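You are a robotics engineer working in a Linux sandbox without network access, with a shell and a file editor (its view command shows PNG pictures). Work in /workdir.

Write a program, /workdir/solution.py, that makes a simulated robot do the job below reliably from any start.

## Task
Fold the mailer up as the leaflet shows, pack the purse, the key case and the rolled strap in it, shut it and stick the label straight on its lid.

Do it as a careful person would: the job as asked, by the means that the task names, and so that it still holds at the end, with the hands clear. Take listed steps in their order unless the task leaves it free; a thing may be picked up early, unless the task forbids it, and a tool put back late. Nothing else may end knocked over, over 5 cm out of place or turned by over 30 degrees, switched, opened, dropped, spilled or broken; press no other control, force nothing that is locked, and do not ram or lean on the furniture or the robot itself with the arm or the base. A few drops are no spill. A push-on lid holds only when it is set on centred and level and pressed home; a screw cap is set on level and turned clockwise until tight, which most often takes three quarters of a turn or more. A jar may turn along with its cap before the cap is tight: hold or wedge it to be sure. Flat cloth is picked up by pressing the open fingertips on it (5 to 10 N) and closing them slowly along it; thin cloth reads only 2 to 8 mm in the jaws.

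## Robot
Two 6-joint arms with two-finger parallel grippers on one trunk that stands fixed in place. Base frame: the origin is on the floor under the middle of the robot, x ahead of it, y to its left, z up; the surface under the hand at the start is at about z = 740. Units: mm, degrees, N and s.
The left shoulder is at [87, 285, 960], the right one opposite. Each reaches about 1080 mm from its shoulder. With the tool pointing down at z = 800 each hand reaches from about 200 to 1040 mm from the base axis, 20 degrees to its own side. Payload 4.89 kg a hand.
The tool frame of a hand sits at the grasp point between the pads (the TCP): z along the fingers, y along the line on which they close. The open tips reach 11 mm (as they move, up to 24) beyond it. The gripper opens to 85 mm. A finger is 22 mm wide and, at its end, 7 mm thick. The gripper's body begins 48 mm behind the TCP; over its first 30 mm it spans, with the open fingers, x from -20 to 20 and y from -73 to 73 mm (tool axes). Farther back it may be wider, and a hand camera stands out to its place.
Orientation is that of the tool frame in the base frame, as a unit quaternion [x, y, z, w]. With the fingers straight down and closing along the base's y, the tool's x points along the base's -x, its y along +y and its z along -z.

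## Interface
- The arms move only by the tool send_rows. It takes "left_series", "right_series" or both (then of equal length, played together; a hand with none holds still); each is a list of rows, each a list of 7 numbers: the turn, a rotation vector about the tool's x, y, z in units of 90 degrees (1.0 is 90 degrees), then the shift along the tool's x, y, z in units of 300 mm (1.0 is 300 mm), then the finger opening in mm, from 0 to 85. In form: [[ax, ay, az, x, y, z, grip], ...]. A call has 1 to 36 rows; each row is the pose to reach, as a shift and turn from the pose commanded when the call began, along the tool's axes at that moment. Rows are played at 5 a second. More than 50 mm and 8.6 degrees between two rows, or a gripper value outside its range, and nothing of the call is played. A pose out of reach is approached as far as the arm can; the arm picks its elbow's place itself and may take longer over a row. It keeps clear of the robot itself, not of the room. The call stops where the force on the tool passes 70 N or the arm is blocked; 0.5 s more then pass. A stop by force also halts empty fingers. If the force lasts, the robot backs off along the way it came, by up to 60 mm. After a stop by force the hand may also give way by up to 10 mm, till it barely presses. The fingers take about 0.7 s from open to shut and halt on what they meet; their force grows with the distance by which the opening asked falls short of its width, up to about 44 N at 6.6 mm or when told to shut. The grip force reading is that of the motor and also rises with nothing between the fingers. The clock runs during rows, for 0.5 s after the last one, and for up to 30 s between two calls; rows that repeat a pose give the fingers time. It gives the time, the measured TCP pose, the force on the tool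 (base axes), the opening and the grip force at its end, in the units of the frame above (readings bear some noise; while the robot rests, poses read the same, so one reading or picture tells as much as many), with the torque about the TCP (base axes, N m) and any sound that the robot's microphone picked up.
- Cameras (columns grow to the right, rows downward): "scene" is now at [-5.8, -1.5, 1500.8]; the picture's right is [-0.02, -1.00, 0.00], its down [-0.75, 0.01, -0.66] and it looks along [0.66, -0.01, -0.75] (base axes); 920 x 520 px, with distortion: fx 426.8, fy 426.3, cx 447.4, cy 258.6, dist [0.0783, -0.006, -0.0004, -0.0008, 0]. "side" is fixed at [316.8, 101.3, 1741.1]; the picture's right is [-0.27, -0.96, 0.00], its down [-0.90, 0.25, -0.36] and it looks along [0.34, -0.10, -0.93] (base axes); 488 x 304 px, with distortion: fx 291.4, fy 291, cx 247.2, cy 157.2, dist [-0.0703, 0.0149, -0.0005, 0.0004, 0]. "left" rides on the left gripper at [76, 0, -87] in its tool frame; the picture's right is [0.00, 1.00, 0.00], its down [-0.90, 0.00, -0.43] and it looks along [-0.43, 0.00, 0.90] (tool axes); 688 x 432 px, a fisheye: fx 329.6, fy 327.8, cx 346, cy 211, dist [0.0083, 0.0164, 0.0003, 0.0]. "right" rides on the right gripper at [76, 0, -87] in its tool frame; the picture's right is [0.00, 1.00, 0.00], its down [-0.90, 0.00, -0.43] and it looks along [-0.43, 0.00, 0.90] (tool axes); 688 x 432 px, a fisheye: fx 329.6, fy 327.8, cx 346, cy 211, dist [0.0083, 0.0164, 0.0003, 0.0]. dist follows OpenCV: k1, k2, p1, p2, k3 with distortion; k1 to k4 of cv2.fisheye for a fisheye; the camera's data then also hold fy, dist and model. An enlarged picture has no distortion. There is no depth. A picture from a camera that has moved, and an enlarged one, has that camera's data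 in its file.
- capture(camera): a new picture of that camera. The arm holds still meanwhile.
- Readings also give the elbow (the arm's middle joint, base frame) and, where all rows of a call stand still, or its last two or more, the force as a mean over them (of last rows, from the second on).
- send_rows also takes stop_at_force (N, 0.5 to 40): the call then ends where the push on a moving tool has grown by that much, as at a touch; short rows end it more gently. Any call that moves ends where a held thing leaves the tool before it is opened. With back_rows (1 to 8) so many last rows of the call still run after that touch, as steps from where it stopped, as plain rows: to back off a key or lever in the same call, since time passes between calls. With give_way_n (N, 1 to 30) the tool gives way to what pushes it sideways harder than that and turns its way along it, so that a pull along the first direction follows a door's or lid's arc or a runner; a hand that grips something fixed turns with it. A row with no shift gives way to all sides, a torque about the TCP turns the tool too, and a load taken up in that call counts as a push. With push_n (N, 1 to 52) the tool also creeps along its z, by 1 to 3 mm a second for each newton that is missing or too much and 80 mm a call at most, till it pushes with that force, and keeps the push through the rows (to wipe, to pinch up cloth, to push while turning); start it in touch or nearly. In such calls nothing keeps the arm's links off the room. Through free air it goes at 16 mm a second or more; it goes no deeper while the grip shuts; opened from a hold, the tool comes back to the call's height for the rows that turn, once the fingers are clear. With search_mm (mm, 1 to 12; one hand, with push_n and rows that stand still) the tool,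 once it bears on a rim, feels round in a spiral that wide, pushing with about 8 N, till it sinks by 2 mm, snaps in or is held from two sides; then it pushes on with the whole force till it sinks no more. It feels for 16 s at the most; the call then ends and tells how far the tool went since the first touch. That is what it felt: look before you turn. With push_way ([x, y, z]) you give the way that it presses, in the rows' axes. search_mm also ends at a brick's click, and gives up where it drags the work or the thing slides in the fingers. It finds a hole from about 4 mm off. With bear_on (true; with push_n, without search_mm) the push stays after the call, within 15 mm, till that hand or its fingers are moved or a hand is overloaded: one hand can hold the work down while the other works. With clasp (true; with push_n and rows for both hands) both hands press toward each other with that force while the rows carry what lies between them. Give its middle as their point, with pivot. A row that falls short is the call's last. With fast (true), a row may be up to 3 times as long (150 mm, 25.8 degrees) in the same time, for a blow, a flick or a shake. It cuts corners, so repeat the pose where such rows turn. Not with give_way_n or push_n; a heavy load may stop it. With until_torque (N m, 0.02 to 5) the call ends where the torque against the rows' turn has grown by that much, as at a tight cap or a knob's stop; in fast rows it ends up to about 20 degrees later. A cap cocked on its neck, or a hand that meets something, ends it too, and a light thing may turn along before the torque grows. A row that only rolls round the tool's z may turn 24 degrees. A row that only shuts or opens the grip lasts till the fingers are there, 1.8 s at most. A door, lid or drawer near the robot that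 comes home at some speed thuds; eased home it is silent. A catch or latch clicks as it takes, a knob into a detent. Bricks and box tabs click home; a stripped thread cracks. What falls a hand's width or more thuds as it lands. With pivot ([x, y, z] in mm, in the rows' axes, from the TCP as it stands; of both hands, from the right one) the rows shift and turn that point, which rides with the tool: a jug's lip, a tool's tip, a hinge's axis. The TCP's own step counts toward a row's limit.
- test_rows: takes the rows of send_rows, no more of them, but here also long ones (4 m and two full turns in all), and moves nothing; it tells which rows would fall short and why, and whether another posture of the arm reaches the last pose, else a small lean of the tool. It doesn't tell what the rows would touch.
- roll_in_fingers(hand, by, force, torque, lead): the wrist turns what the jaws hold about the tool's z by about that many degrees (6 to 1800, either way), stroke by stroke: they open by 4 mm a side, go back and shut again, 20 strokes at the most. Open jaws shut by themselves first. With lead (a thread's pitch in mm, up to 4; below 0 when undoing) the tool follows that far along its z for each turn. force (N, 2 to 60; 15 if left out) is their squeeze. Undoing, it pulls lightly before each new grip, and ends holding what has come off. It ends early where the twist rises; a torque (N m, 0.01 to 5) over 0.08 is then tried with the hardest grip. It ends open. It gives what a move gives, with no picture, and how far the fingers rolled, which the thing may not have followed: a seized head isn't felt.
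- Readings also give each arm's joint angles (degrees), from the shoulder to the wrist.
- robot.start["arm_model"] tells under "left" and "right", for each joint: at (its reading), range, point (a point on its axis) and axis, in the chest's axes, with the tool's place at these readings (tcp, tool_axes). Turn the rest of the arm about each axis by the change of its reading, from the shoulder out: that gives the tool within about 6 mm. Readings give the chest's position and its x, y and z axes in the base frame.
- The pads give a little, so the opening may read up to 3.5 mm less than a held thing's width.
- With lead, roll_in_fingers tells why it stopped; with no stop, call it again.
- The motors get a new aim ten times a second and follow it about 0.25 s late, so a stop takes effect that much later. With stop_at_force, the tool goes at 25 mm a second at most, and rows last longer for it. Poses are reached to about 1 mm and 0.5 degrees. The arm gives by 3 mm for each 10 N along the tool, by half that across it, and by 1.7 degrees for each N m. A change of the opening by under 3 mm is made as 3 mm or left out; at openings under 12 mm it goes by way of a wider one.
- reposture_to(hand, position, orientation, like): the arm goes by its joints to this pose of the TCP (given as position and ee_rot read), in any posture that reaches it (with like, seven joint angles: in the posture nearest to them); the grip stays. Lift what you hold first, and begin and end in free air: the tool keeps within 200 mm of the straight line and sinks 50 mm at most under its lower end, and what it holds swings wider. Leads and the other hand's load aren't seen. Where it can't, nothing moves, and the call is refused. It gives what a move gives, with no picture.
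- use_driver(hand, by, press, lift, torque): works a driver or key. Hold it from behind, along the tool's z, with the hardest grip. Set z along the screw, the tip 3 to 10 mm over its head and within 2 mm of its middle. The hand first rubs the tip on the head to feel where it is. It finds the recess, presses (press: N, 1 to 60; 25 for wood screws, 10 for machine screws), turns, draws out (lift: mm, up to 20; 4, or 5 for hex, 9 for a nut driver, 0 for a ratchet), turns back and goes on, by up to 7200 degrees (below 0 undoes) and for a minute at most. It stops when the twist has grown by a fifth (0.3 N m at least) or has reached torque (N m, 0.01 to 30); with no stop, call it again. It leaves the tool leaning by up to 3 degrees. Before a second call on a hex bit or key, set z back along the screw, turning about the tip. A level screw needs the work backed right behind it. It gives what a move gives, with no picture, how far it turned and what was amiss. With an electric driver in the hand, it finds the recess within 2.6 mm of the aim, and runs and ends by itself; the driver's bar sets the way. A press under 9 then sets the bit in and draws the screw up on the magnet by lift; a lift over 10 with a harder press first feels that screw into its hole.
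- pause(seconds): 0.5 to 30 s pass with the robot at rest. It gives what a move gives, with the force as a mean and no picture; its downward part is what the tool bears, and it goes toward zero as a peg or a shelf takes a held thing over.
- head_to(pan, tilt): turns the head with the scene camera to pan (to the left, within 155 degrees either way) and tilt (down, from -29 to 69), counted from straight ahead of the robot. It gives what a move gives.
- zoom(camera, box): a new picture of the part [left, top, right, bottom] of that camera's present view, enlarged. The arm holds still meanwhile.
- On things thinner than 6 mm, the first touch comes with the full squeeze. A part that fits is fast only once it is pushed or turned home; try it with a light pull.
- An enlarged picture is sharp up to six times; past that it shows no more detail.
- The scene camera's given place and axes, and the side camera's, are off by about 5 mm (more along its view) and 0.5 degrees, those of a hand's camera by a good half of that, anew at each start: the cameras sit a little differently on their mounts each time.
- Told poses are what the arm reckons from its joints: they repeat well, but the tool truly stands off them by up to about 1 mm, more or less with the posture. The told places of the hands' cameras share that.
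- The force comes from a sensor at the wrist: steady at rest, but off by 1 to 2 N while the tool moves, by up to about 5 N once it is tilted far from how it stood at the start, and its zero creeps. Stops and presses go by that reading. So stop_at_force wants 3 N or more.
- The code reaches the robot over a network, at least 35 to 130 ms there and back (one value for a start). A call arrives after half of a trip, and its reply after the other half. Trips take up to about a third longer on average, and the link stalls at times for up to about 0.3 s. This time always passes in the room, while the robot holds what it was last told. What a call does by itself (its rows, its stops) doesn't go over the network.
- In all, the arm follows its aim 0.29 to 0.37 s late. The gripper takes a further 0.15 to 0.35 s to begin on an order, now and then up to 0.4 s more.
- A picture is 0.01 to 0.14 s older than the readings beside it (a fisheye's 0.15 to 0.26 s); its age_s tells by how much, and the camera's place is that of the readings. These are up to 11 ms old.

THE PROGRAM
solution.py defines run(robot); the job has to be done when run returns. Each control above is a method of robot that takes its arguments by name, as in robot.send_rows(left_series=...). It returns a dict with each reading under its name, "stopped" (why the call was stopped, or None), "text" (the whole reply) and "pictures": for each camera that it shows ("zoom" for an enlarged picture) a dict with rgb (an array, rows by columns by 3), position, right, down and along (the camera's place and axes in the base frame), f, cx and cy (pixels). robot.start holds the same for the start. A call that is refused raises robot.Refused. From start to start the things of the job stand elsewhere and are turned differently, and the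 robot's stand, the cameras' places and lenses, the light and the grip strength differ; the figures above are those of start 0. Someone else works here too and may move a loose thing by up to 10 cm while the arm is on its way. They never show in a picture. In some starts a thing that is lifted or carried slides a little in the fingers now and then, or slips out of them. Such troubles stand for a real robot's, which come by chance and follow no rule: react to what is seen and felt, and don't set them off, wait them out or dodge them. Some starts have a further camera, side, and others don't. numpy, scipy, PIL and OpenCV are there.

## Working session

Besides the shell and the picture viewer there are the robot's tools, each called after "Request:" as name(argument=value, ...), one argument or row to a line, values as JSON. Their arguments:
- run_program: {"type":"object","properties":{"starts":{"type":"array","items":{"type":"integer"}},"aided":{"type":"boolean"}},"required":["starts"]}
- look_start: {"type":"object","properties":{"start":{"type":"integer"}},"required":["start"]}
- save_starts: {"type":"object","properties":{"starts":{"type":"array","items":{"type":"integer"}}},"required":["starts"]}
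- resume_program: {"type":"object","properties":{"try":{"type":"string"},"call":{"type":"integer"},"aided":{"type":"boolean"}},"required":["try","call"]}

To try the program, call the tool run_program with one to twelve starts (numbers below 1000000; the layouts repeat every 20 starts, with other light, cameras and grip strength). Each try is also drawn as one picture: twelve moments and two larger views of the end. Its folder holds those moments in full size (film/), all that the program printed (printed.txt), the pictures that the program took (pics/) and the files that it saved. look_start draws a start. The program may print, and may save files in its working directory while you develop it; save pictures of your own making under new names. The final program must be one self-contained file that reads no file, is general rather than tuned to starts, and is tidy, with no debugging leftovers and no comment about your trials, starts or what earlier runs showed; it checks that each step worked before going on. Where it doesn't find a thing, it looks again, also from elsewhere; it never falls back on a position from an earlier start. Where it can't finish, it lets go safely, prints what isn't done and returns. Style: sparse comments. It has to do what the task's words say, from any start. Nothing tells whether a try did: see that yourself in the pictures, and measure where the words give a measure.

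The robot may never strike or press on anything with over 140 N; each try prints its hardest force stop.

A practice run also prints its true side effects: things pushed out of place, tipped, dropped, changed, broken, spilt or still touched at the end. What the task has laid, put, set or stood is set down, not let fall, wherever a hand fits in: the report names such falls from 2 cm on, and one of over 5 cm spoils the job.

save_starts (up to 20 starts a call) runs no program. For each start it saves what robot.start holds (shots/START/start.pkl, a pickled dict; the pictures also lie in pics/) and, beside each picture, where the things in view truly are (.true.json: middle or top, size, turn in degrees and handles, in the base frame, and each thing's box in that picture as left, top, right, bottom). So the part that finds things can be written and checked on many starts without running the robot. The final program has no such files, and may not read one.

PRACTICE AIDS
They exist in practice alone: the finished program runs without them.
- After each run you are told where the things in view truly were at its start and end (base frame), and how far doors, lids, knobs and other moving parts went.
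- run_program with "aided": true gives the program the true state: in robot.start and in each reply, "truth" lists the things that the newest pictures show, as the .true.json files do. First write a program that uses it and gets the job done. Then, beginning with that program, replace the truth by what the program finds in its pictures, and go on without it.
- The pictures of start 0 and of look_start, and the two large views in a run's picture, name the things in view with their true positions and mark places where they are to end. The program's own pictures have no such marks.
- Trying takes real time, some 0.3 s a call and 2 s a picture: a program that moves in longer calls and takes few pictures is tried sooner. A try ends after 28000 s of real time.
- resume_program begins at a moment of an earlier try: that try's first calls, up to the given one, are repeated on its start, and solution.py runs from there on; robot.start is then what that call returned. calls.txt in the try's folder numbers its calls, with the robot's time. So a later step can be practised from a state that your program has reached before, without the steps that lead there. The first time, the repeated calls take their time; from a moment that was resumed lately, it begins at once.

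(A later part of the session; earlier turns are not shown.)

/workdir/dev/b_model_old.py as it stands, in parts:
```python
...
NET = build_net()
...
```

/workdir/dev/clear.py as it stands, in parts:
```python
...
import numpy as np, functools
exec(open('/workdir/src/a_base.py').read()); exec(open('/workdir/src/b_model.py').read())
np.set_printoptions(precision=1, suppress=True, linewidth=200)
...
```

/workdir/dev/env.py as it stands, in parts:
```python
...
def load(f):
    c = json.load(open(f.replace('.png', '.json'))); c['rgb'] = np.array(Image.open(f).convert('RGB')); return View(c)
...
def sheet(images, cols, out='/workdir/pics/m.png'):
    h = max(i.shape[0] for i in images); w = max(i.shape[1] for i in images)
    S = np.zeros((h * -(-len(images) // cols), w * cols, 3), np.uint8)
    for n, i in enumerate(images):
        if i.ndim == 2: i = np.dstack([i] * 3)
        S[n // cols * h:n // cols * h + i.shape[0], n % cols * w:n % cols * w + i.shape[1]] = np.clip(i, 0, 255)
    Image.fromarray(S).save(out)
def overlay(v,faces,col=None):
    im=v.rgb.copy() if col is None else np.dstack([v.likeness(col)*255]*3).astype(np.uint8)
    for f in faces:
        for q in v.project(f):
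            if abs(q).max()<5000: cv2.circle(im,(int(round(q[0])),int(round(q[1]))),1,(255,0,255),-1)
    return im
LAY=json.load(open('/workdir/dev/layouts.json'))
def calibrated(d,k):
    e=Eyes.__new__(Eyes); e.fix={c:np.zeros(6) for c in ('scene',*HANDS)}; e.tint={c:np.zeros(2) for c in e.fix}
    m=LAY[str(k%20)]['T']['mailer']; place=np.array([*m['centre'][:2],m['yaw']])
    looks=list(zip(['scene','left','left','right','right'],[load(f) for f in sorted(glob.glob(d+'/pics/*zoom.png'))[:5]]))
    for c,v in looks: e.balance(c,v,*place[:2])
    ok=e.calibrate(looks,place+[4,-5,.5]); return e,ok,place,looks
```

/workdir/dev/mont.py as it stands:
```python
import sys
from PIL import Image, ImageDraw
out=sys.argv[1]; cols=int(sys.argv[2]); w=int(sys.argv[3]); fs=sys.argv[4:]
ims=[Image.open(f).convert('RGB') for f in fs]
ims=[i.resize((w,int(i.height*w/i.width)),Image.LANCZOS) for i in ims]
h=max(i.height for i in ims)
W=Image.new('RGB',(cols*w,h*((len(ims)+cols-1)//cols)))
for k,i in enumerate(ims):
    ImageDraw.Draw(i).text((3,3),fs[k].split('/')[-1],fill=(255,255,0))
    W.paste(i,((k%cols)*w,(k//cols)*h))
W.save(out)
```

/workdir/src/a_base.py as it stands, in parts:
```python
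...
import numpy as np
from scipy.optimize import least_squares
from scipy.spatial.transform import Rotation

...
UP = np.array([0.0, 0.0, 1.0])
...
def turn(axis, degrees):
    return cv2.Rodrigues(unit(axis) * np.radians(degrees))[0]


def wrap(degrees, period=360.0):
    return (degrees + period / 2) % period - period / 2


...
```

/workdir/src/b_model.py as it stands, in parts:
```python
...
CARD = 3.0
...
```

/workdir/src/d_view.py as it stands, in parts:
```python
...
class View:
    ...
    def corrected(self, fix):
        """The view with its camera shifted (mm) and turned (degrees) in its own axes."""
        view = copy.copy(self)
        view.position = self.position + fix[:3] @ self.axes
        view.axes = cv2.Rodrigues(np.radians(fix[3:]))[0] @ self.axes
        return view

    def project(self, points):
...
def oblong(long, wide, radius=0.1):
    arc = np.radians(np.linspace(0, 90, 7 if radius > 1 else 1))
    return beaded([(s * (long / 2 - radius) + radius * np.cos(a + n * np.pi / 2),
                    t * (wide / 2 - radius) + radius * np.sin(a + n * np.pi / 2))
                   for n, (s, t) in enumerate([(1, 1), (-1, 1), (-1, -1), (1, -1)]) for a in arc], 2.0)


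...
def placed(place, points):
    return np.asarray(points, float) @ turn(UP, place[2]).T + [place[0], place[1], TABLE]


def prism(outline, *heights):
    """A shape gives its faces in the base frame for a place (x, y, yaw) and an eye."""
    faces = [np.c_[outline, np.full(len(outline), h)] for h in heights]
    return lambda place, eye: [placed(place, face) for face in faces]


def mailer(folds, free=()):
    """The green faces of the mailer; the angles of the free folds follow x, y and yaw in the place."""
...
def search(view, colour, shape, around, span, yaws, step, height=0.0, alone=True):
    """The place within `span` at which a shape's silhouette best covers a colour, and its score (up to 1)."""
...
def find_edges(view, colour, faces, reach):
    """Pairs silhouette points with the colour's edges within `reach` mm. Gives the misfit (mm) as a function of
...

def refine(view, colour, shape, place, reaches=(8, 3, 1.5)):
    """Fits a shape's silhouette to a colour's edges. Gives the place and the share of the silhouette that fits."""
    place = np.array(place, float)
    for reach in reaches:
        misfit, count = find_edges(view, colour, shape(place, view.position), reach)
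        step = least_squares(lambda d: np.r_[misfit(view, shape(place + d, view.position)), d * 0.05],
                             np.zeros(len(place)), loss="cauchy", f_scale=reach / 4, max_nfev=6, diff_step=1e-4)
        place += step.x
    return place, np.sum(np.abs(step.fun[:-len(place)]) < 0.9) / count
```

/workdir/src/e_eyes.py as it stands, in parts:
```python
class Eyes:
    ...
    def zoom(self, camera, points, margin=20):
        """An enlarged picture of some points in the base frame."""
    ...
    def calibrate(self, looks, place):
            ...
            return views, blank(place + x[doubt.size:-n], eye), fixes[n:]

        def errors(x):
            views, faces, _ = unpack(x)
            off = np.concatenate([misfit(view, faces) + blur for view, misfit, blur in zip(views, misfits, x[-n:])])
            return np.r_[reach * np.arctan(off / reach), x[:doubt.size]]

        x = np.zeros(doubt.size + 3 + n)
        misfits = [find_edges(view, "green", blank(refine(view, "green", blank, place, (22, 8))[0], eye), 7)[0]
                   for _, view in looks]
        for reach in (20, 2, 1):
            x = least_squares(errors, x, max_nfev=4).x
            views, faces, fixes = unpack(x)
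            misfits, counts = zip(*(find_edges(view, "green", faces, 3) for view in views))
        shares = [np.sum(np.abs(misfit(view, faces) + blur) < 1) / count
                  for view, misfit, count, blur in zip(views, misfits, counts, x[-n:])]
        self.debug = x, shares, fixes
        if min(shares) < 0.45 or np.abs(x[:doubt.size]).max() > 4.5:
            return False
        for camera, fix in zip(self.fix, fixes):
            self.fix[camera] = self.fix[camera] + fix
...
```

```bash
cd /workdir; for d in runs/057*/; do echo $d; python3 - $d <<'E'
import sys,re
t=open(sys.argv[1]+'log.txt').read()
t=re.sub(r'\s+',' ',t); print(t[:5], re.findall(r'(True|False)',t), t[t.index(']] [')-130:].replace('np.float64','')[:700])
E
done
```

```text
runs/057_start0/
[635. ['True'] at64(0.8888888888888888)] [[-1.71 -3.47 6.07 0.1 0.09 -0.02] [ 0.88 1.28 1.89 -0.22 0.05 0.05] [-0.39 1.19 -3.04 -0.18 -0.12 -0.03]] [637.09 42.99 -81.17] {'name': 'mailer', 'centre': [637.0, 42.0, 741.0], 'size': [186.0, 108.0, 3.0], 'yaw': -81.0, 'tilt': 0, 'foot_top_z': [740.0, 743.0]} ((536.99), (-0.003999999999999948)) ((534.984), (-0.003999999999999948)) clock 47.8 wall 54.59572649002075 1798187702.0066292 
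runs/057_start111/
[ 632 ['True'] float64(0.9133858267716536)] [[ 2.63 -3.38 19.14 -0.07 -0.22 -0.02] [-0.45 0.32 6.22 -0.11 0.13 -0.14] [-0.6 1.1 0.64 0.04 0. 0.09]] [ 638.49 180.8 -126.84] {'name': 'mailer', 'centre': [639.0, 181.0, 741.0], 'size': [186.0, 108.0, 3.0], 'yaw': -127.0, 'tilt': 0, 'foot_top_z': [740.0, 743.0]} ((486.005), (0.0020000000000000573)) ((485.008), (0.0020000000000000573)) clock 48.6 wall 60.664191246032715 1798187707.9557142 
runs/057_start134/
[ 687 ['True'] float64(0.8126159554730983)] [[ 3.6 0.74 -7.94 0.07 0.3 -0.31] [ 0.63 2.06 4.07 0.06 -0.06 -0.07] [ 2.12 -4.49 8.97 0.11 0.37 0.22]] [ 684.12 68.38 -105.49] {'name': 'mailer', 'centre': [684.0, 69.0, 741.0], 'size': [186.0, 108.0, 3.0], 'yaw': -105.0, 'tilt': 0, 'foot_top_z': [740.0, 743.0]} ((586.4975), (-0.0009999999999999454)) ((584.5005), (0.0020000000000000573)) clock 48.9 wall 62.23566770553589 1798187707.1403546 
runs/057_start159/
[ 702 ['True'] t64(0.7855822550831792)] [[ 3.21 -0.47 5.48 0.19 0.28 -0.3 ] [-1.32 1.23 -2.07 -0.11 0.14 0.03] [-1.12 3.25 -0.53 0.13 -0.03 -0.19]] [ 696.51 -22.6 -123. ] {'name': 'mailer', 'centre': [697.0, -22.0, 741.0], 'size': [186.0, 108.0, 3.0], 'yaw': -123.0, 'tilt': 0, 'foot_top_z': [740.0, 743.0]} ((537.005), (0.0020000000000000573)) ((535.508), (0.0020000000000000573)) clock 46.5 wall 60.092246770858765 1798187707.0506432 
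runs/057_start22/
[ 638 ['True'] t64(0.7652495378927912)] [[ 2.47 -3.18 -1.06 0.17 0.25 0.03] [ 0.7 2.61 -1.5 -0.15 0.13 0.02] [-1.43 -0.33 -0.95 -0.05 -0.05 -0.21]] [ 637.29 -107.91 -124.18] {'name': 'mailer', 'centre': [637.0, -108.0, 741.0], 'size': [186.0, 108.0, 3.0], 'yaw': -124.0, 'tilt': 0, 'foot_top_z': [740.0, 743.0]} ((487.505), (0.0020000000000000573)) ((485.508), (0.0020000000000000573)) clock 46.8 wall 52.177109718322754 1798187742.0203478 
runs/057_start44/
[ 626 ['True'] oat64(0.6129629629629629)] [[ 0.84 2.73 0.95 0.12 -0.19 -0.17] [-2.02 3.04 -0.55 0.06 -0. 0.12] [ 2.04 -1.03 1.18 -0.23 0.09 -0.01]] [ 619.36 61.39 -127.92] {'name': 'mailer', 'centre': [619.0, 61.0, 741.0], 'size': [186.0, 108.0, 3.0], 'yaw': -128.0, 'tilt': 0, 'foot_top_z': [740.0, 743.0]} ((438.005), (0.0020000000000000573)) ((436.508), (0.0020000000000000573)) clock 45.4 wall 49.40650796890259 1798187734.2641335 
runs/057_start65/
[550. ['True'] 64(0.8929889298892989)] [[ 3.57 0.18 2.73 -0.04 0.4 0.16] [-1.62 -2.39 -3.59 0.04 -0.34 -0.28] [ 1.36 -0.79 1.73 -0.09 -0.12 -0.24]] [550.14 15.31 -70.16] {'name': 'mailer', 'centre': [550.0, 15.0, 741.0], 'size': [186.0, 108.0, 3.0], 'yaw': -70.0, 'tilt': 0, 'foot_top_z': [740.0, 743.0]} ((436.4975), (-0.0009999999999999454)) ((435.496), (-0.0009999999999999454)) clock 44.3 wall 47.92205858230591 1798187739.692359 
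runs/057_start88/
[ 658 ['False'] oat64(0.8197026022304833)] [[ 1.4 -5.62 -9.67 -0.37 -0.19 -0.12] [ 2.22 -2.3 3.05 -0.11 0. 0.18] [-0.35 2.51 1.34 -0.23 0.02 -0.06]] [ 673.05 -119.94 -94.98] {'name': 'mailer', 'centre': [672.0, -120.0, 741.0], 'size': [186.0, 108.0, 3.0], 'yaw': -95.0, 'tilt': 0, 'foot_top_z': [740.0, 743.0]} ((574.49), (-0.003999999999999948)) ((572.984), (-0.003999999999999948)) clock 49.0 wall 50.4865186214447 1798187741.5075076 
```

```bash
cd /workdir
cat > dev/t6.py <<'E'
exec(open('/workdir/dev/env.py').read())
import time
np.set_printoptions(precision=2)
C={}
for k in (0,22,44,65,88,111,134,159):
    d=f'runs/057_start{k}'; e,ok,place,looks=calibrated(d,k); x,sh,fx=e.debug
    C[k]=(dict(zip(e.fix,fx)),e.tint)
    F=sorted(glob.glob(d+'/pics/*zoom.png')); out=[]
    for f in F[-2:]:
        v=load(f); v.tint=np.float32(e.tint['right']); v=v.corrected(fx[2])
        sh2=lambda p,eye:[(q-placed(p,[0,53,3]))*(1+p[3]/100)+placed(p,[0,53,3]) for q in mailer({})(p[:3],eye)]
        p,s=refine(v,'green',sh2,[*place,0],(8,4,2,2)); out.append((v.position[2]-743,p[3]))
    (h1,s1),(h2,s2)=out
    # s = S + dz/h
    dz=(s2-s1)/100/(1/h2-1/h1)
    print(k,ok,np.array(sh),np.abs(x[:48]).max().round(1),np.abs(x[:48]).argmax(),np.array(out).ravel(),'S%',round(s1-100*dz/h1,2),'dz',round(dz,1))
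pickle.dump(C,open('dev/cal.pkl','wb'))
E
python3 dev/t6.py; ls runs/057_start0/pics/*zoom.png | tail -7;  python3 dev/mont.py pics/m.png 4 460 $(for k in 0 88 65; do ls runs/057_start$k/pics/*zoom.png | tail -6 | head -4; done) runs/057_start88/pics/003_zoom.png
```

```text
0 True [0.93 0.72 0.74 0.88 0.89] 1.3 10 [428.45   0.2  248.75   0.18] S% 0.23 dz -0.1
22 True [0.94 0.76 0.83 0.83 0.76] 1.0 37 [425.5    0.14 245.7    0.15] S% 0.13 dz 0.1
44 True [0.94 0.81 0.93 0.71 0.61] 1.2 37 [423.29   0.15 243.59   0.21] S% 0.07 dz 0.3
65 True [0.95 0.87 0.8  0.81 0.89] 1.4 38 [423.01   0.15 243.21   0.05] S% 0.28 dz -0.6
88 True [0.96 0.74 0.82 0.91 0.81] 1.2 32 [424.17   0.17 244.57  -0.02] S% 0.42 dz -1.1
111 True [0.92 0.86 0.85 0.85 0.91] 2.5 38 [424.67   0.11 245.07   0.02] S% 0.22 dz -0.5
134 True [0.94 0.83 0.87 0.88 0.81] 3.6 44 [414.88   0.18 235.38  -0.09] S% 0.54 dz -1.5
159 True [0.95 0.86 0.86 0.77 0.79] 1.3 43 [427.07   0.12 246.58  -0.08] S% 0.38 dz -1.1
runs/057_start0/pics/019_zoom.png
runs/057_start0/pics/020_zoom.png
runs/057_start0/pics/021_zoom.png
runs/057_start0/pics/024_zoom.png
runs/057_start0/pics/025_zoom.png
runs/057_start0/pics/029_zoom.png
runs/057_start0/pics/032_zoom.png
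```

View /workdir/pics/m.png

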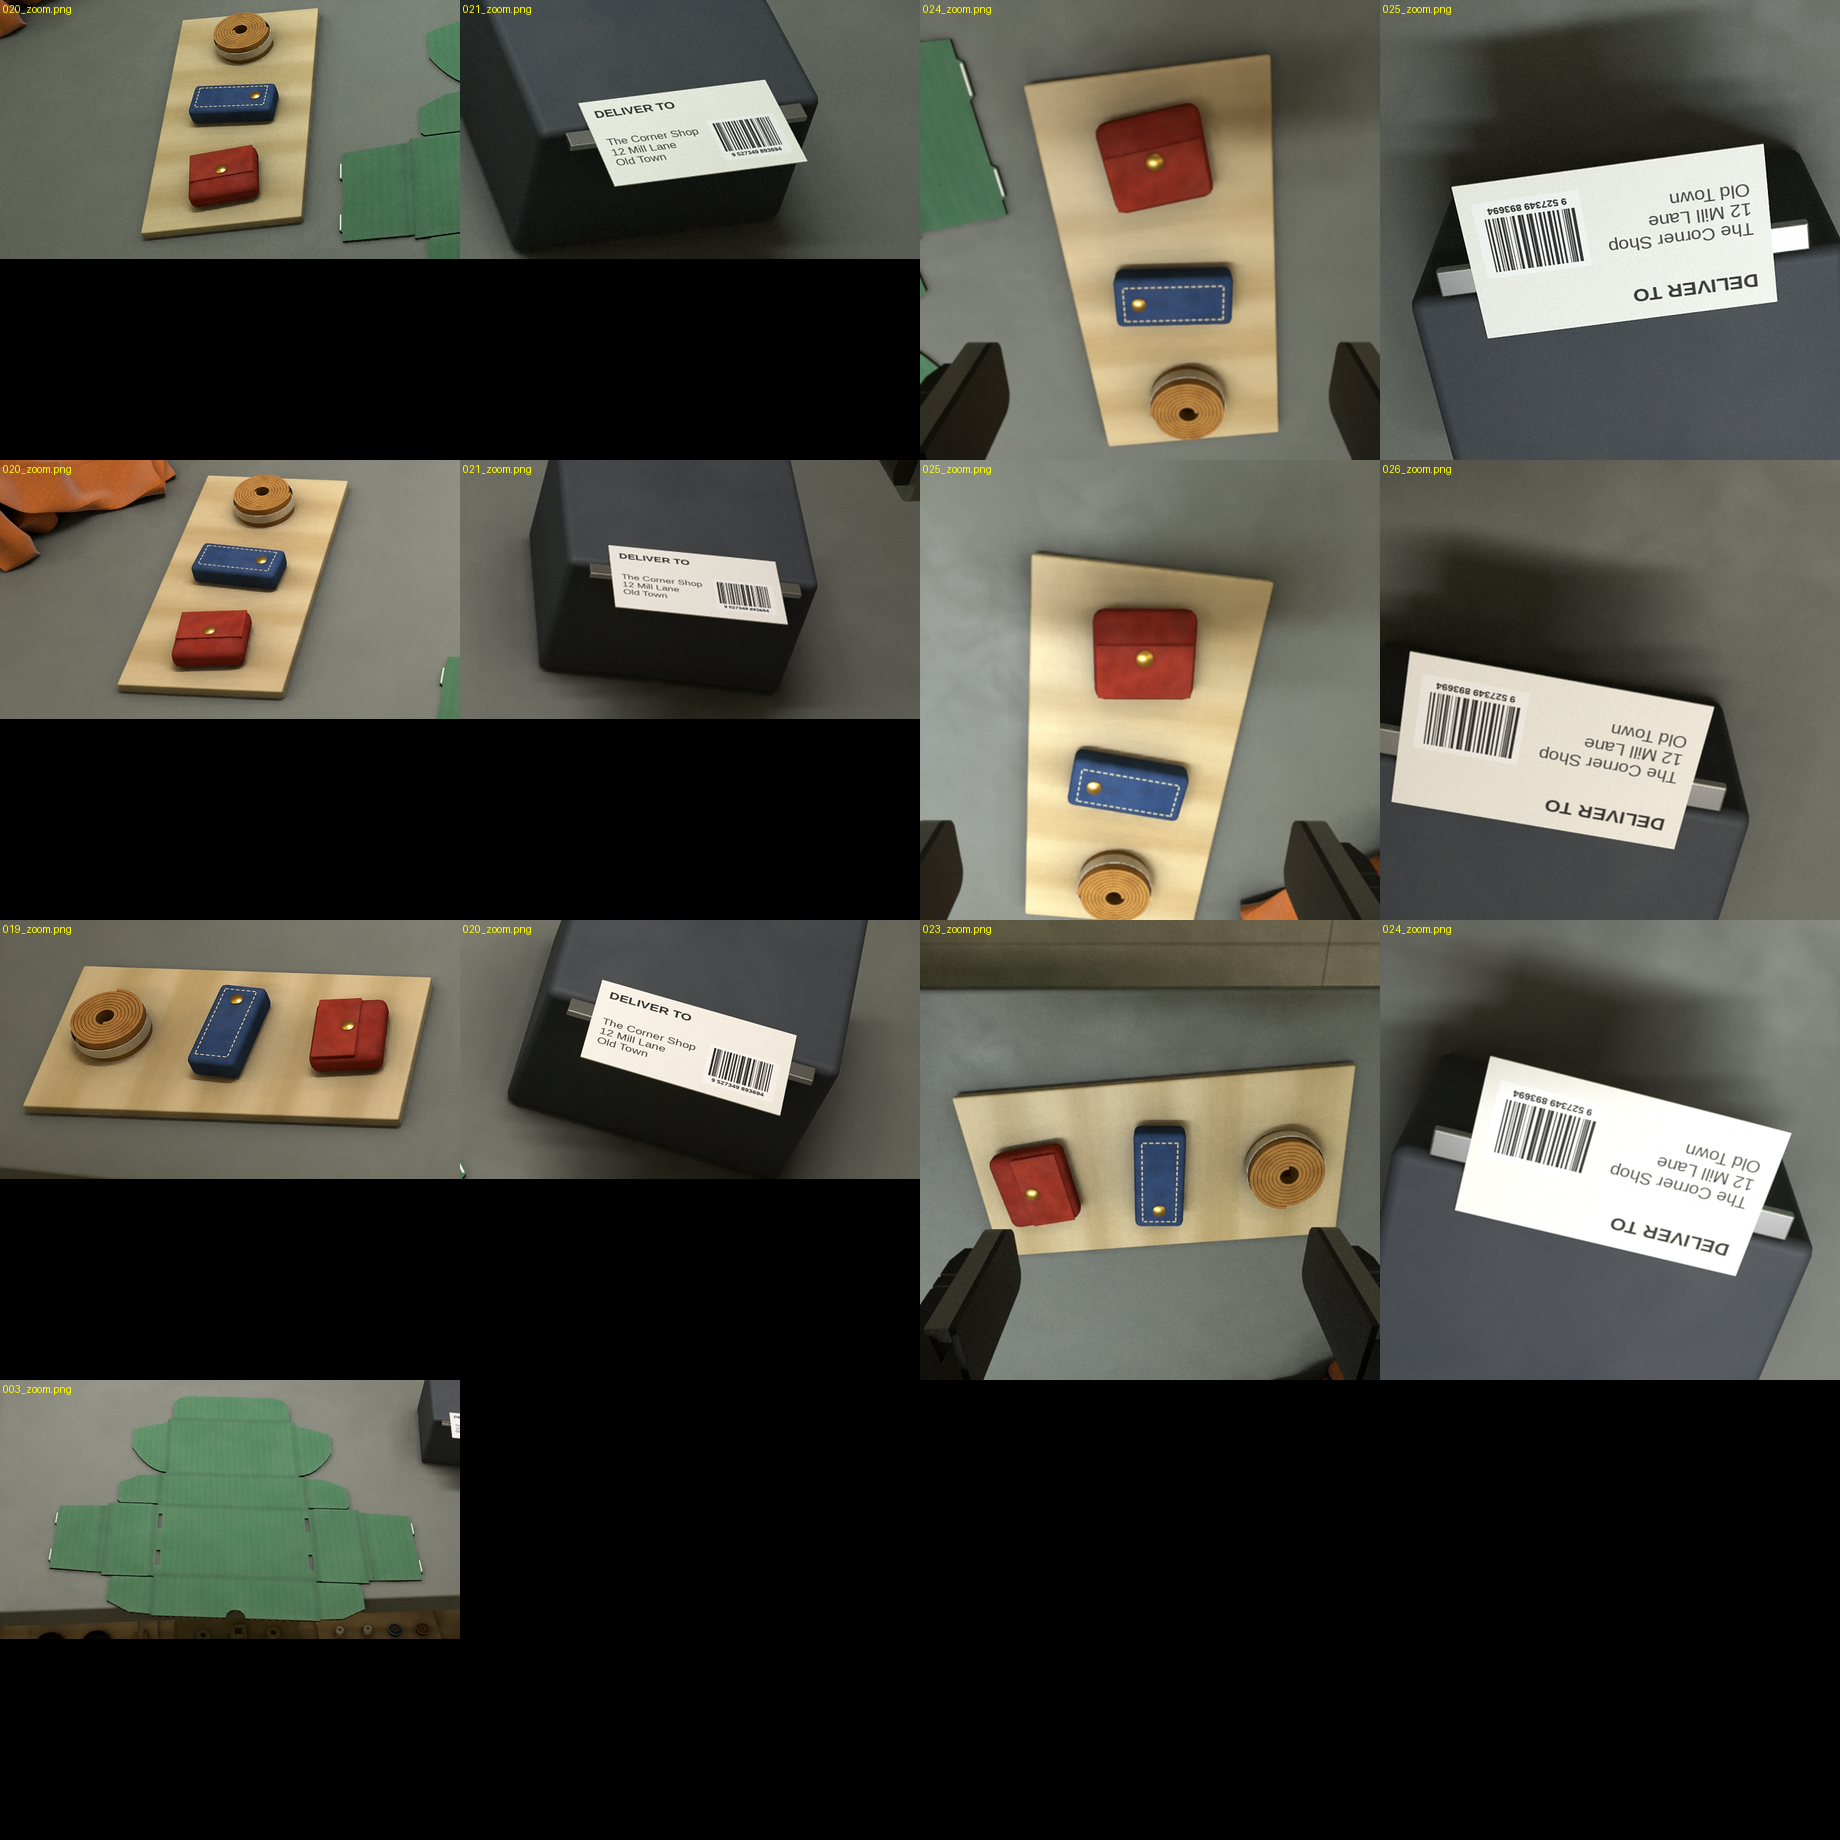

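```bash
cd /workdir && python3 - <<'E'
s=open('src/e_eyes.py').read()
s=s.replace('''        misfits = [find_edges(view, "green", blank(refine(view, "green", blank, place, (22, 8))[0], eye), 7)[0]
                   for _, view in looks]
''','''        misfits = []
        for _, view in looks:
            rough = search(view, "green", blank, place, 36, [place[2]], 3, CARD)[0]
            misfits.append(find_edges(view, "green", blank(refine(view, "green", blank, rough, (8, 6))[0], eye), 7)[0])
''')
open('src/e_eyes.py','w').write(s)
E
sed -i 's/place+\[4,-5,.5\]/place+[-16,9,.7]/' dev/env.py
cat > dev/t8.py <<'E'
exec(open('/workdir/dev/env.py').read())
np.set_printoptions(precision=1,floatmode='fixed')
C=pickle.load(open('dev/cal.pkl','rb')); ims=[]
SH={'purse':('red',prism(oblong(56,50,5),12,26),20),'key case':('blue',prism(oblong(72,34,5),12,25),20),'rolled strap':('tan',prism(oblong(52,52,26),10,29),20),'label':('white',prism(oblong(80,46),75.3),75),'order board':('wood',prism(oblong(130,260),0,9),9)}
for k in C:
    fix,tint=C[k]; d=f'runs/057_start{k}'; F=sorted(glob.glob(d+'/pics/*zoom.png'))[-6:-2]; T=LAY[str(k%20)]['T']; out=[]
    for n,(col,sh,h) in SH.items():
        t=T[n]; P=np.array([*t['centre'][:2],t['yaw']])
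        for f,c in (((F[1],'scene'),(F[3],'right')) if n=='label' else ((F[0],'scene'),(F[2],'left'))[:1+(n!='order board')]):
            v=load(f); v.tint=np.float32(tint[c]); v=v.corrected(fix[c])
            p,s=search(v,col,sh,P+[9,-7,0],60,[0] if 'strap' in n else np.arange(-180,0,6),2 if n!='order board' else 4,h)
            p,q=refine(v,col,sh,p,(5,3,2))
            out.append(f"{n[:3]+':' if c=='scene' else ''}{p[0]-P[0]:4.1f},{p[1]-P[1]:4.1f},{0 if 'strap' in n else wrap(p[2]-P[2],180):4.1f} {s:.1f}/{q:.1f}")
            if k in (0,65) and n in('purse','rolled strap','label'): 
                im=overlay(v,sh(p,v.position),col); c0=v.project(placed(p,[0,0,h])).astype(int); r=130 if n!='label' else 300
                ims.append(cv2.resize(im[max(0,c0[1]-r):c0[1]+r,max(0,c0[0]-r):c0[0]+r],(300,300)))
    print(k,*out,sep='|')
sheet(ims,6)
print([ (calibrated(f'runs/057_start{k}',k)[1]) for k in (88,134,44)])
E
python3 dev/t8.py
```

```text
0|pur:-2.5, 1.3,-0.3 0.8/0.4| 2.0,-0.5,-0.1 0.8/0.5|key:-1.5,-0.2,-0.6 0.7/0.5|-0.4,-1.2,-0.4 0.7/0.5|rol:-1.6, 1.0, 0.0 0.6/0.7| 0.2, 0.2, 0.0 0.6/0.6|lab: 2.2, 0.3, 0.6 0.8/1.0| 0.8, 1.8, 0.6 0.8/1.0|ord:-0.8, 0.9,-0.3 0.5/0.8
22|pur: 2.3, 1.6,-0.2 0.8/0.5|-3.9,-1.1,-0.5 0.8/0.5|key: 0.1,-0.8,-0.2 0.7/0.4|-1.8,-0.6,-0.3 0.7/0.5|rol: 0.7, 0.8, 0.0 0.6/0.6| 2.1, 0.5, 0.0 0.6/0.5|lab: 1.5,-0.0, 0.4 0.8/1.0| 1.9, 1.3, 0.4 0.8/0.9|ord: 0.9, 0.3,-0.1 0.5/0.8
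44|pur: 1.7, 1.1,-5.8 0.8/0.3| 1.0, 0.6, 0.4 0.8/0.5|key: 1.4,-0.2, 0.2 0.7/0.5|-0.4, 0.9, 0.4 0.7/0.5|rol: 1.1,-0.5, 0.0 0.6/0.7| 0.5,-0.3, 0.0 0.6/0.4|lab: 2.1, 0.8, 0.3 0.8/1.0| 2.2, 1.3, 0.3 0.8/1.0|ord: 2.5, 0.7, 0.3 0.6/0.8
65|pur: 1.4, 1.1,-0.4 0.8/0.4|-1.1, 2.1,-0.7 0.8/0.4|key: 1.0, 0.7,-0.2 0.7/0.5| 0.3, 0.4,-0.5 0.7/0.8|rol:-0.2,-0.2, 0.0 0.6/0.5|-0.4,-1.1, 0.0 0.6/0.5|lab: 1.6, 0.3, 0.5 0.8/1.0| 0.5, 1.3, 0.4 0.8/1.0|ord:-0.1, 0.4, 0.3 0.5/0.8
88|pur:-0.4,-0.3,-5.9 0.8/0.3| 1.7, 1.4, 0.1 0.8/0.5|key:-0.1,-1.0,-0.2 0.7/0.5| 0.3, 1.3,-0.2 0.7/0.5|rol:-0.9,-1.8, 0.0 0.6/0.7| 1.0,-0.6, 0.0 0.6/0.5|lab: 1.6,-0.5, 0.5 0.8/1.0| 2.1,-1.1, 0.5 0.8/1.0|ord: 1.2,-0.1,-0.1 0.5/0.7
111|pur:-3.1, 0.4,-0.5 0.8/0.4| 1.5,-0.4,-0.5 0.8/0.5|key: 0.3,-0.5,-0.7 0.7/0.5|-0.3, 0.7,-0.3 0.7/0.5|rol: 1.6, 0.0, 0.0 0.6/0.6| 1.7,-0.2, 0.0 0.6/0.6|lab: 0.8, 0.3, 0.2 0.8/1.0|-0.1, 0.8, 0.1 0.8/1.0|ord: 1.2, 0.1,-0.0 0.6/0.8
134|pur: 0.3,-1.5,-5.8 0.8/0.3| 1.4,-0.9,-0.0 0.8/0.5|key:-0.1,-1.8,-0.5 0.7/0.5|-0.1,-0.6,-0.2 0.7/0.5|rol:-0.8,-2.2, 0.0 0.6/0.7|-0.5,-1.1, 0.0 0.6/0.7|lab: 0.2,-1.7, 0.3 0.8/1.0| 0.7,-1.7, 0.3 0.8/1.0|ord: 0.6,-1.3,-0.1 0.5/0.8
159|pur:-0.1,-1.5, 7.2 0.8/0.3|-1.7,-0.6, 5.9 0.8/0.3|key: 1.6,-0.3, 0.4 0.7/0.8|-0.9, 0.2, 0.9 0.7/0.5|rol: 0.3,-0.7, 0.0 0.6/0.7|-0.4, 1.4, 0.0 0.6/0.4|lab: 1.4,-1.1, 0.1 0.8/1.0| 1.1,-0.2, 0.1 0.8/0.9|ord: 1.3,-0.1,-0.2 0.5/1.0
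[False, False, False]
```

View /workdir/pics/m.png

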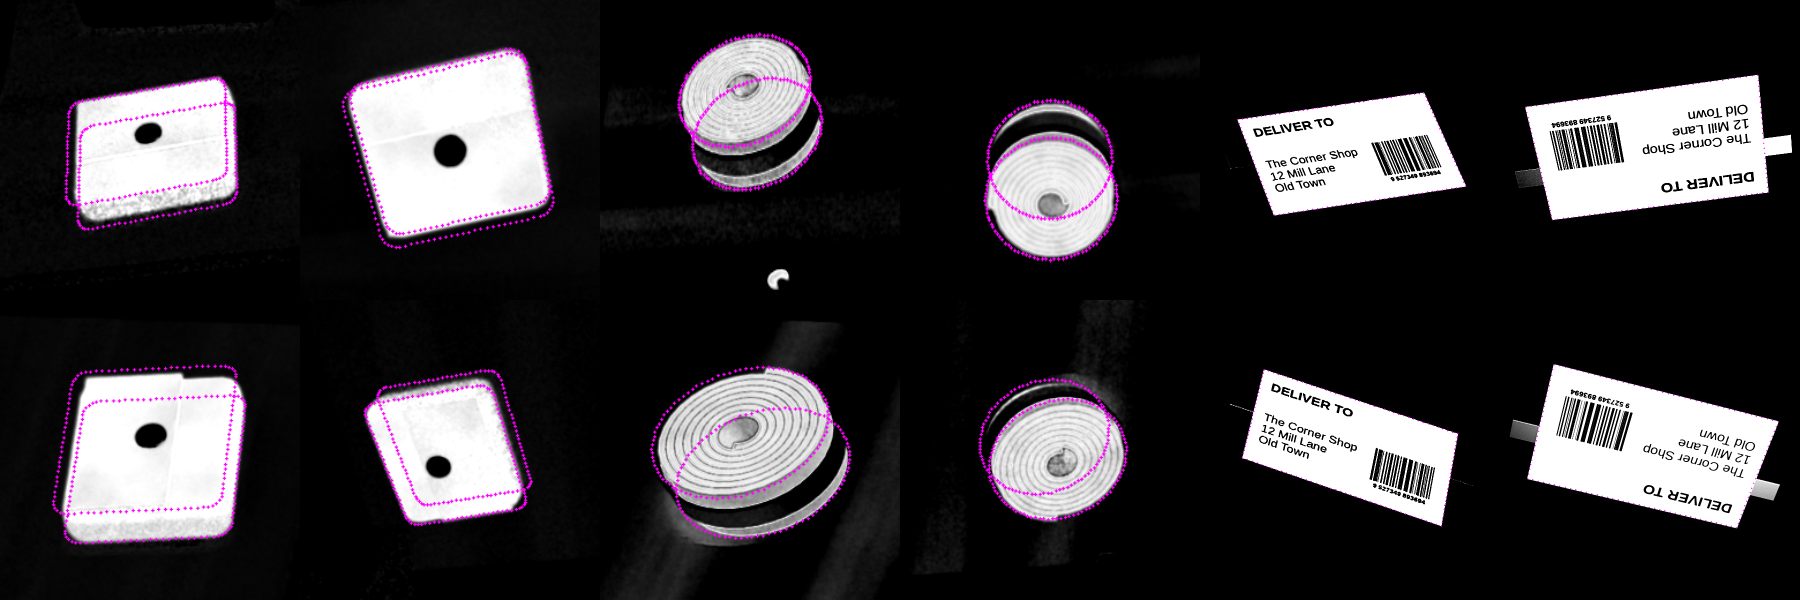

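```bash
cd /workdir && python3 - <<'E'
s=open('src/d_view.py').read()
a=s.index('def refine')
s=s[:a]+'''def solve(errors, x, pull, soft):
    """Robust least squares; `pull` draws each unknown toward zero."""
    for _ in range(2):
        now = errors(x)
        slopes = np.array([errors(x + d) - now for d in np.eye(len(x)) * 0.01]).T / 0.01
        step = np.zeros(len(x))
        for ease in (8, 4, 2, 1, 1, 1):
            weighted = slopes.T / (1 + ((now + slopes @ step) / (soft * ease)) ** 2)
            step = -np.linalg.solve(weighted @ slopes + np.diag(pull ** 2), weighted @ now + pull ** 2 * x)
        x = x + step
    return x


def refine(view, colour, shape, place, reaches=(8, 3, 2)):
    """Fits a shape's silhouette to a colour's edges. Gives the place and the share of the silhouette that fits."""
    place = np.array(place, float)
    for reach in reaches:
        misfit, count = find_edges(view, colour, shape(place, view.position), reach)
        place += solve(lambda d: misfit(view, shape(place + d, view.position)), 0 * place, 0 * place + 0.1, reach / 3)
    return place, np.sum(np.abs(misfit(view, shape(place, view.position))) < 1.2) / count
'''
open('src/d_view.py','w').write(s)
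s=open('src/e_eyes.py').read()
s=s.replace('''            off = np.concatenate([misfit(view, faces) + blur for view, misfit, blur in zip(views, misfits, x[-n:])])
            return np.r_[reach * np.arctan(off / reach), x[:doubt.size]]
''','''            return np.concatenate([misfit(view, faces) + blur for view, misfit, blur in zip(views, misfits, x[-n:])])
''').replace('''        for reach in (20, 2, 1):
            x = least_squares(errors, x, max_nfev=4).x
''','''        for soft in (2, 0.8):
            x = solve(errors, x, np.r_[np.ones(doubt.size), np.full(3 + n, 0.01)], soft)
''')
open('src/e_eyes.py','w').write(s)
s=open('src/a_base.py').read().replace('from scipy.optimize import least_squares\n',''); open('src/a_base.py','w').write(s)
E
cat > dev/t9.py <<'E'
exec(open('/workdir/dev/env.py').read())
import time
np.set_printoptions(precision=1,floatmode='fixed')
C={}
for k in (0,22,44,65,88,111,134,159):
    t0=time.time(); d=f'runs/057_start{k}'; e,ok,place,looks=calibrated(d,k); x,sh,fx=e.debug
    C[k]=(dict(zip(e.fix,fx)),e.tint); print(k,ok,x[-8:-5]+[-16,9,.7],np.array(sh),round(time.time()-t0,1))
pickle.dump(C,open('dev/cal.pkl','wb'))
for n,col,o,hs in (('purse','red',(54,48,5),(12,26)),('key case','blue',(72,34,5),(12,25)),('rolled strap','tan',(52,52,26),(10,29))):
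    R=[]
    O=oblong(*o)
    sh=lambda p,eye: prism(O*(1+np.array([p[3],p[4 if n!='rolled strap' else 3]])/o[:2]),*hs)(p,eye)
    for k in C:
        fix,tint=C[k]; F=sorted(glob.glob(f'runs/057_start{k}/pics/*zoom.png'))[-6:-2]; t=LAY[str(k%20)]['T'][n]; P=np.array([*t['centre'][:2],t['yaw'],0,0])
        for f,c in ((F[0],'scene'),(F[2],'left')):
            v=load(f); v.tint=np.float32(tint[c]); v=v.corrected(fix[c]); p,q=refine(v,col,sh,P,(5,4,3))
            R.append([*(turn(UP,P[2]).T@[*(p-P)[:2],0])[:2],*(p-P)[2:],q])
    R=np.array(R); print(n,R[::2].mean(0),R[::2].std(0),R[1::2].mean(0),R[1::2].std(0))
E
python3 dev/t9.py
```

```text
0 True [ 0.1  1.0 -0.2] [0.9 0.7 0.7 0.9 0.9] 1.9
22 True [ 0.3  0.1 -0.2] [0.9 0.8 0.8 0.8 0.8] 2.0
44 True [0.4 0.4 0.1] [0.9 0.8 0.9 0.7 0.6] 2.0
65 True [ 0.2  0.3 -0.2] [0.9 0.9 0.8 0.8 0.9] 1.8
88 True [ 0.8 -0.0 -0.0] [1.0 0.7 0.8 0.9 0.8] 1.8
111 True [-0.5 -0.2  0.2] [0.9 0.9 0.8 0.8 0.9] 1.8
134 True [ 0.1 -0.6 -0.5] [0.9 0.8 0.9 0.9 0.8] 2.2
159 True [-0.5 -0.6 -0.0] [0.9 0.9 0.9 0.8 0.8] 1.8
purse [ 0.0  0.3 -0.4 -0.8 -1.7  0.9] [0.9 0.9 0.6 0.3 0.9 0.0] [ 0.1  0.4 -0.1 -0.2 -1.6  0.9] [0.7 0.6 0.3 0.5 1.1 0.1]
key case [ 0.0  0.1 -0.1 -1.4 -1.2  0.7] [0.7 0.8 0.4 0.2 0.3 0.1] [ 0.2  0.4 -0.2 -1.5 -1.2  0.8] [0.6 0.7 0.3 0.3 0.6 0.1]
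rolled strap [-0.3  0.8 -0.8 -1.8  0.0  0.8] [1.1 0.9 1.4 0.1 0.0 0.0] [-0.2  0.6 -0.1 -2.5  0.0  0.8] [0.4 0.3 1.2 0.2 0.0 0.1]
```

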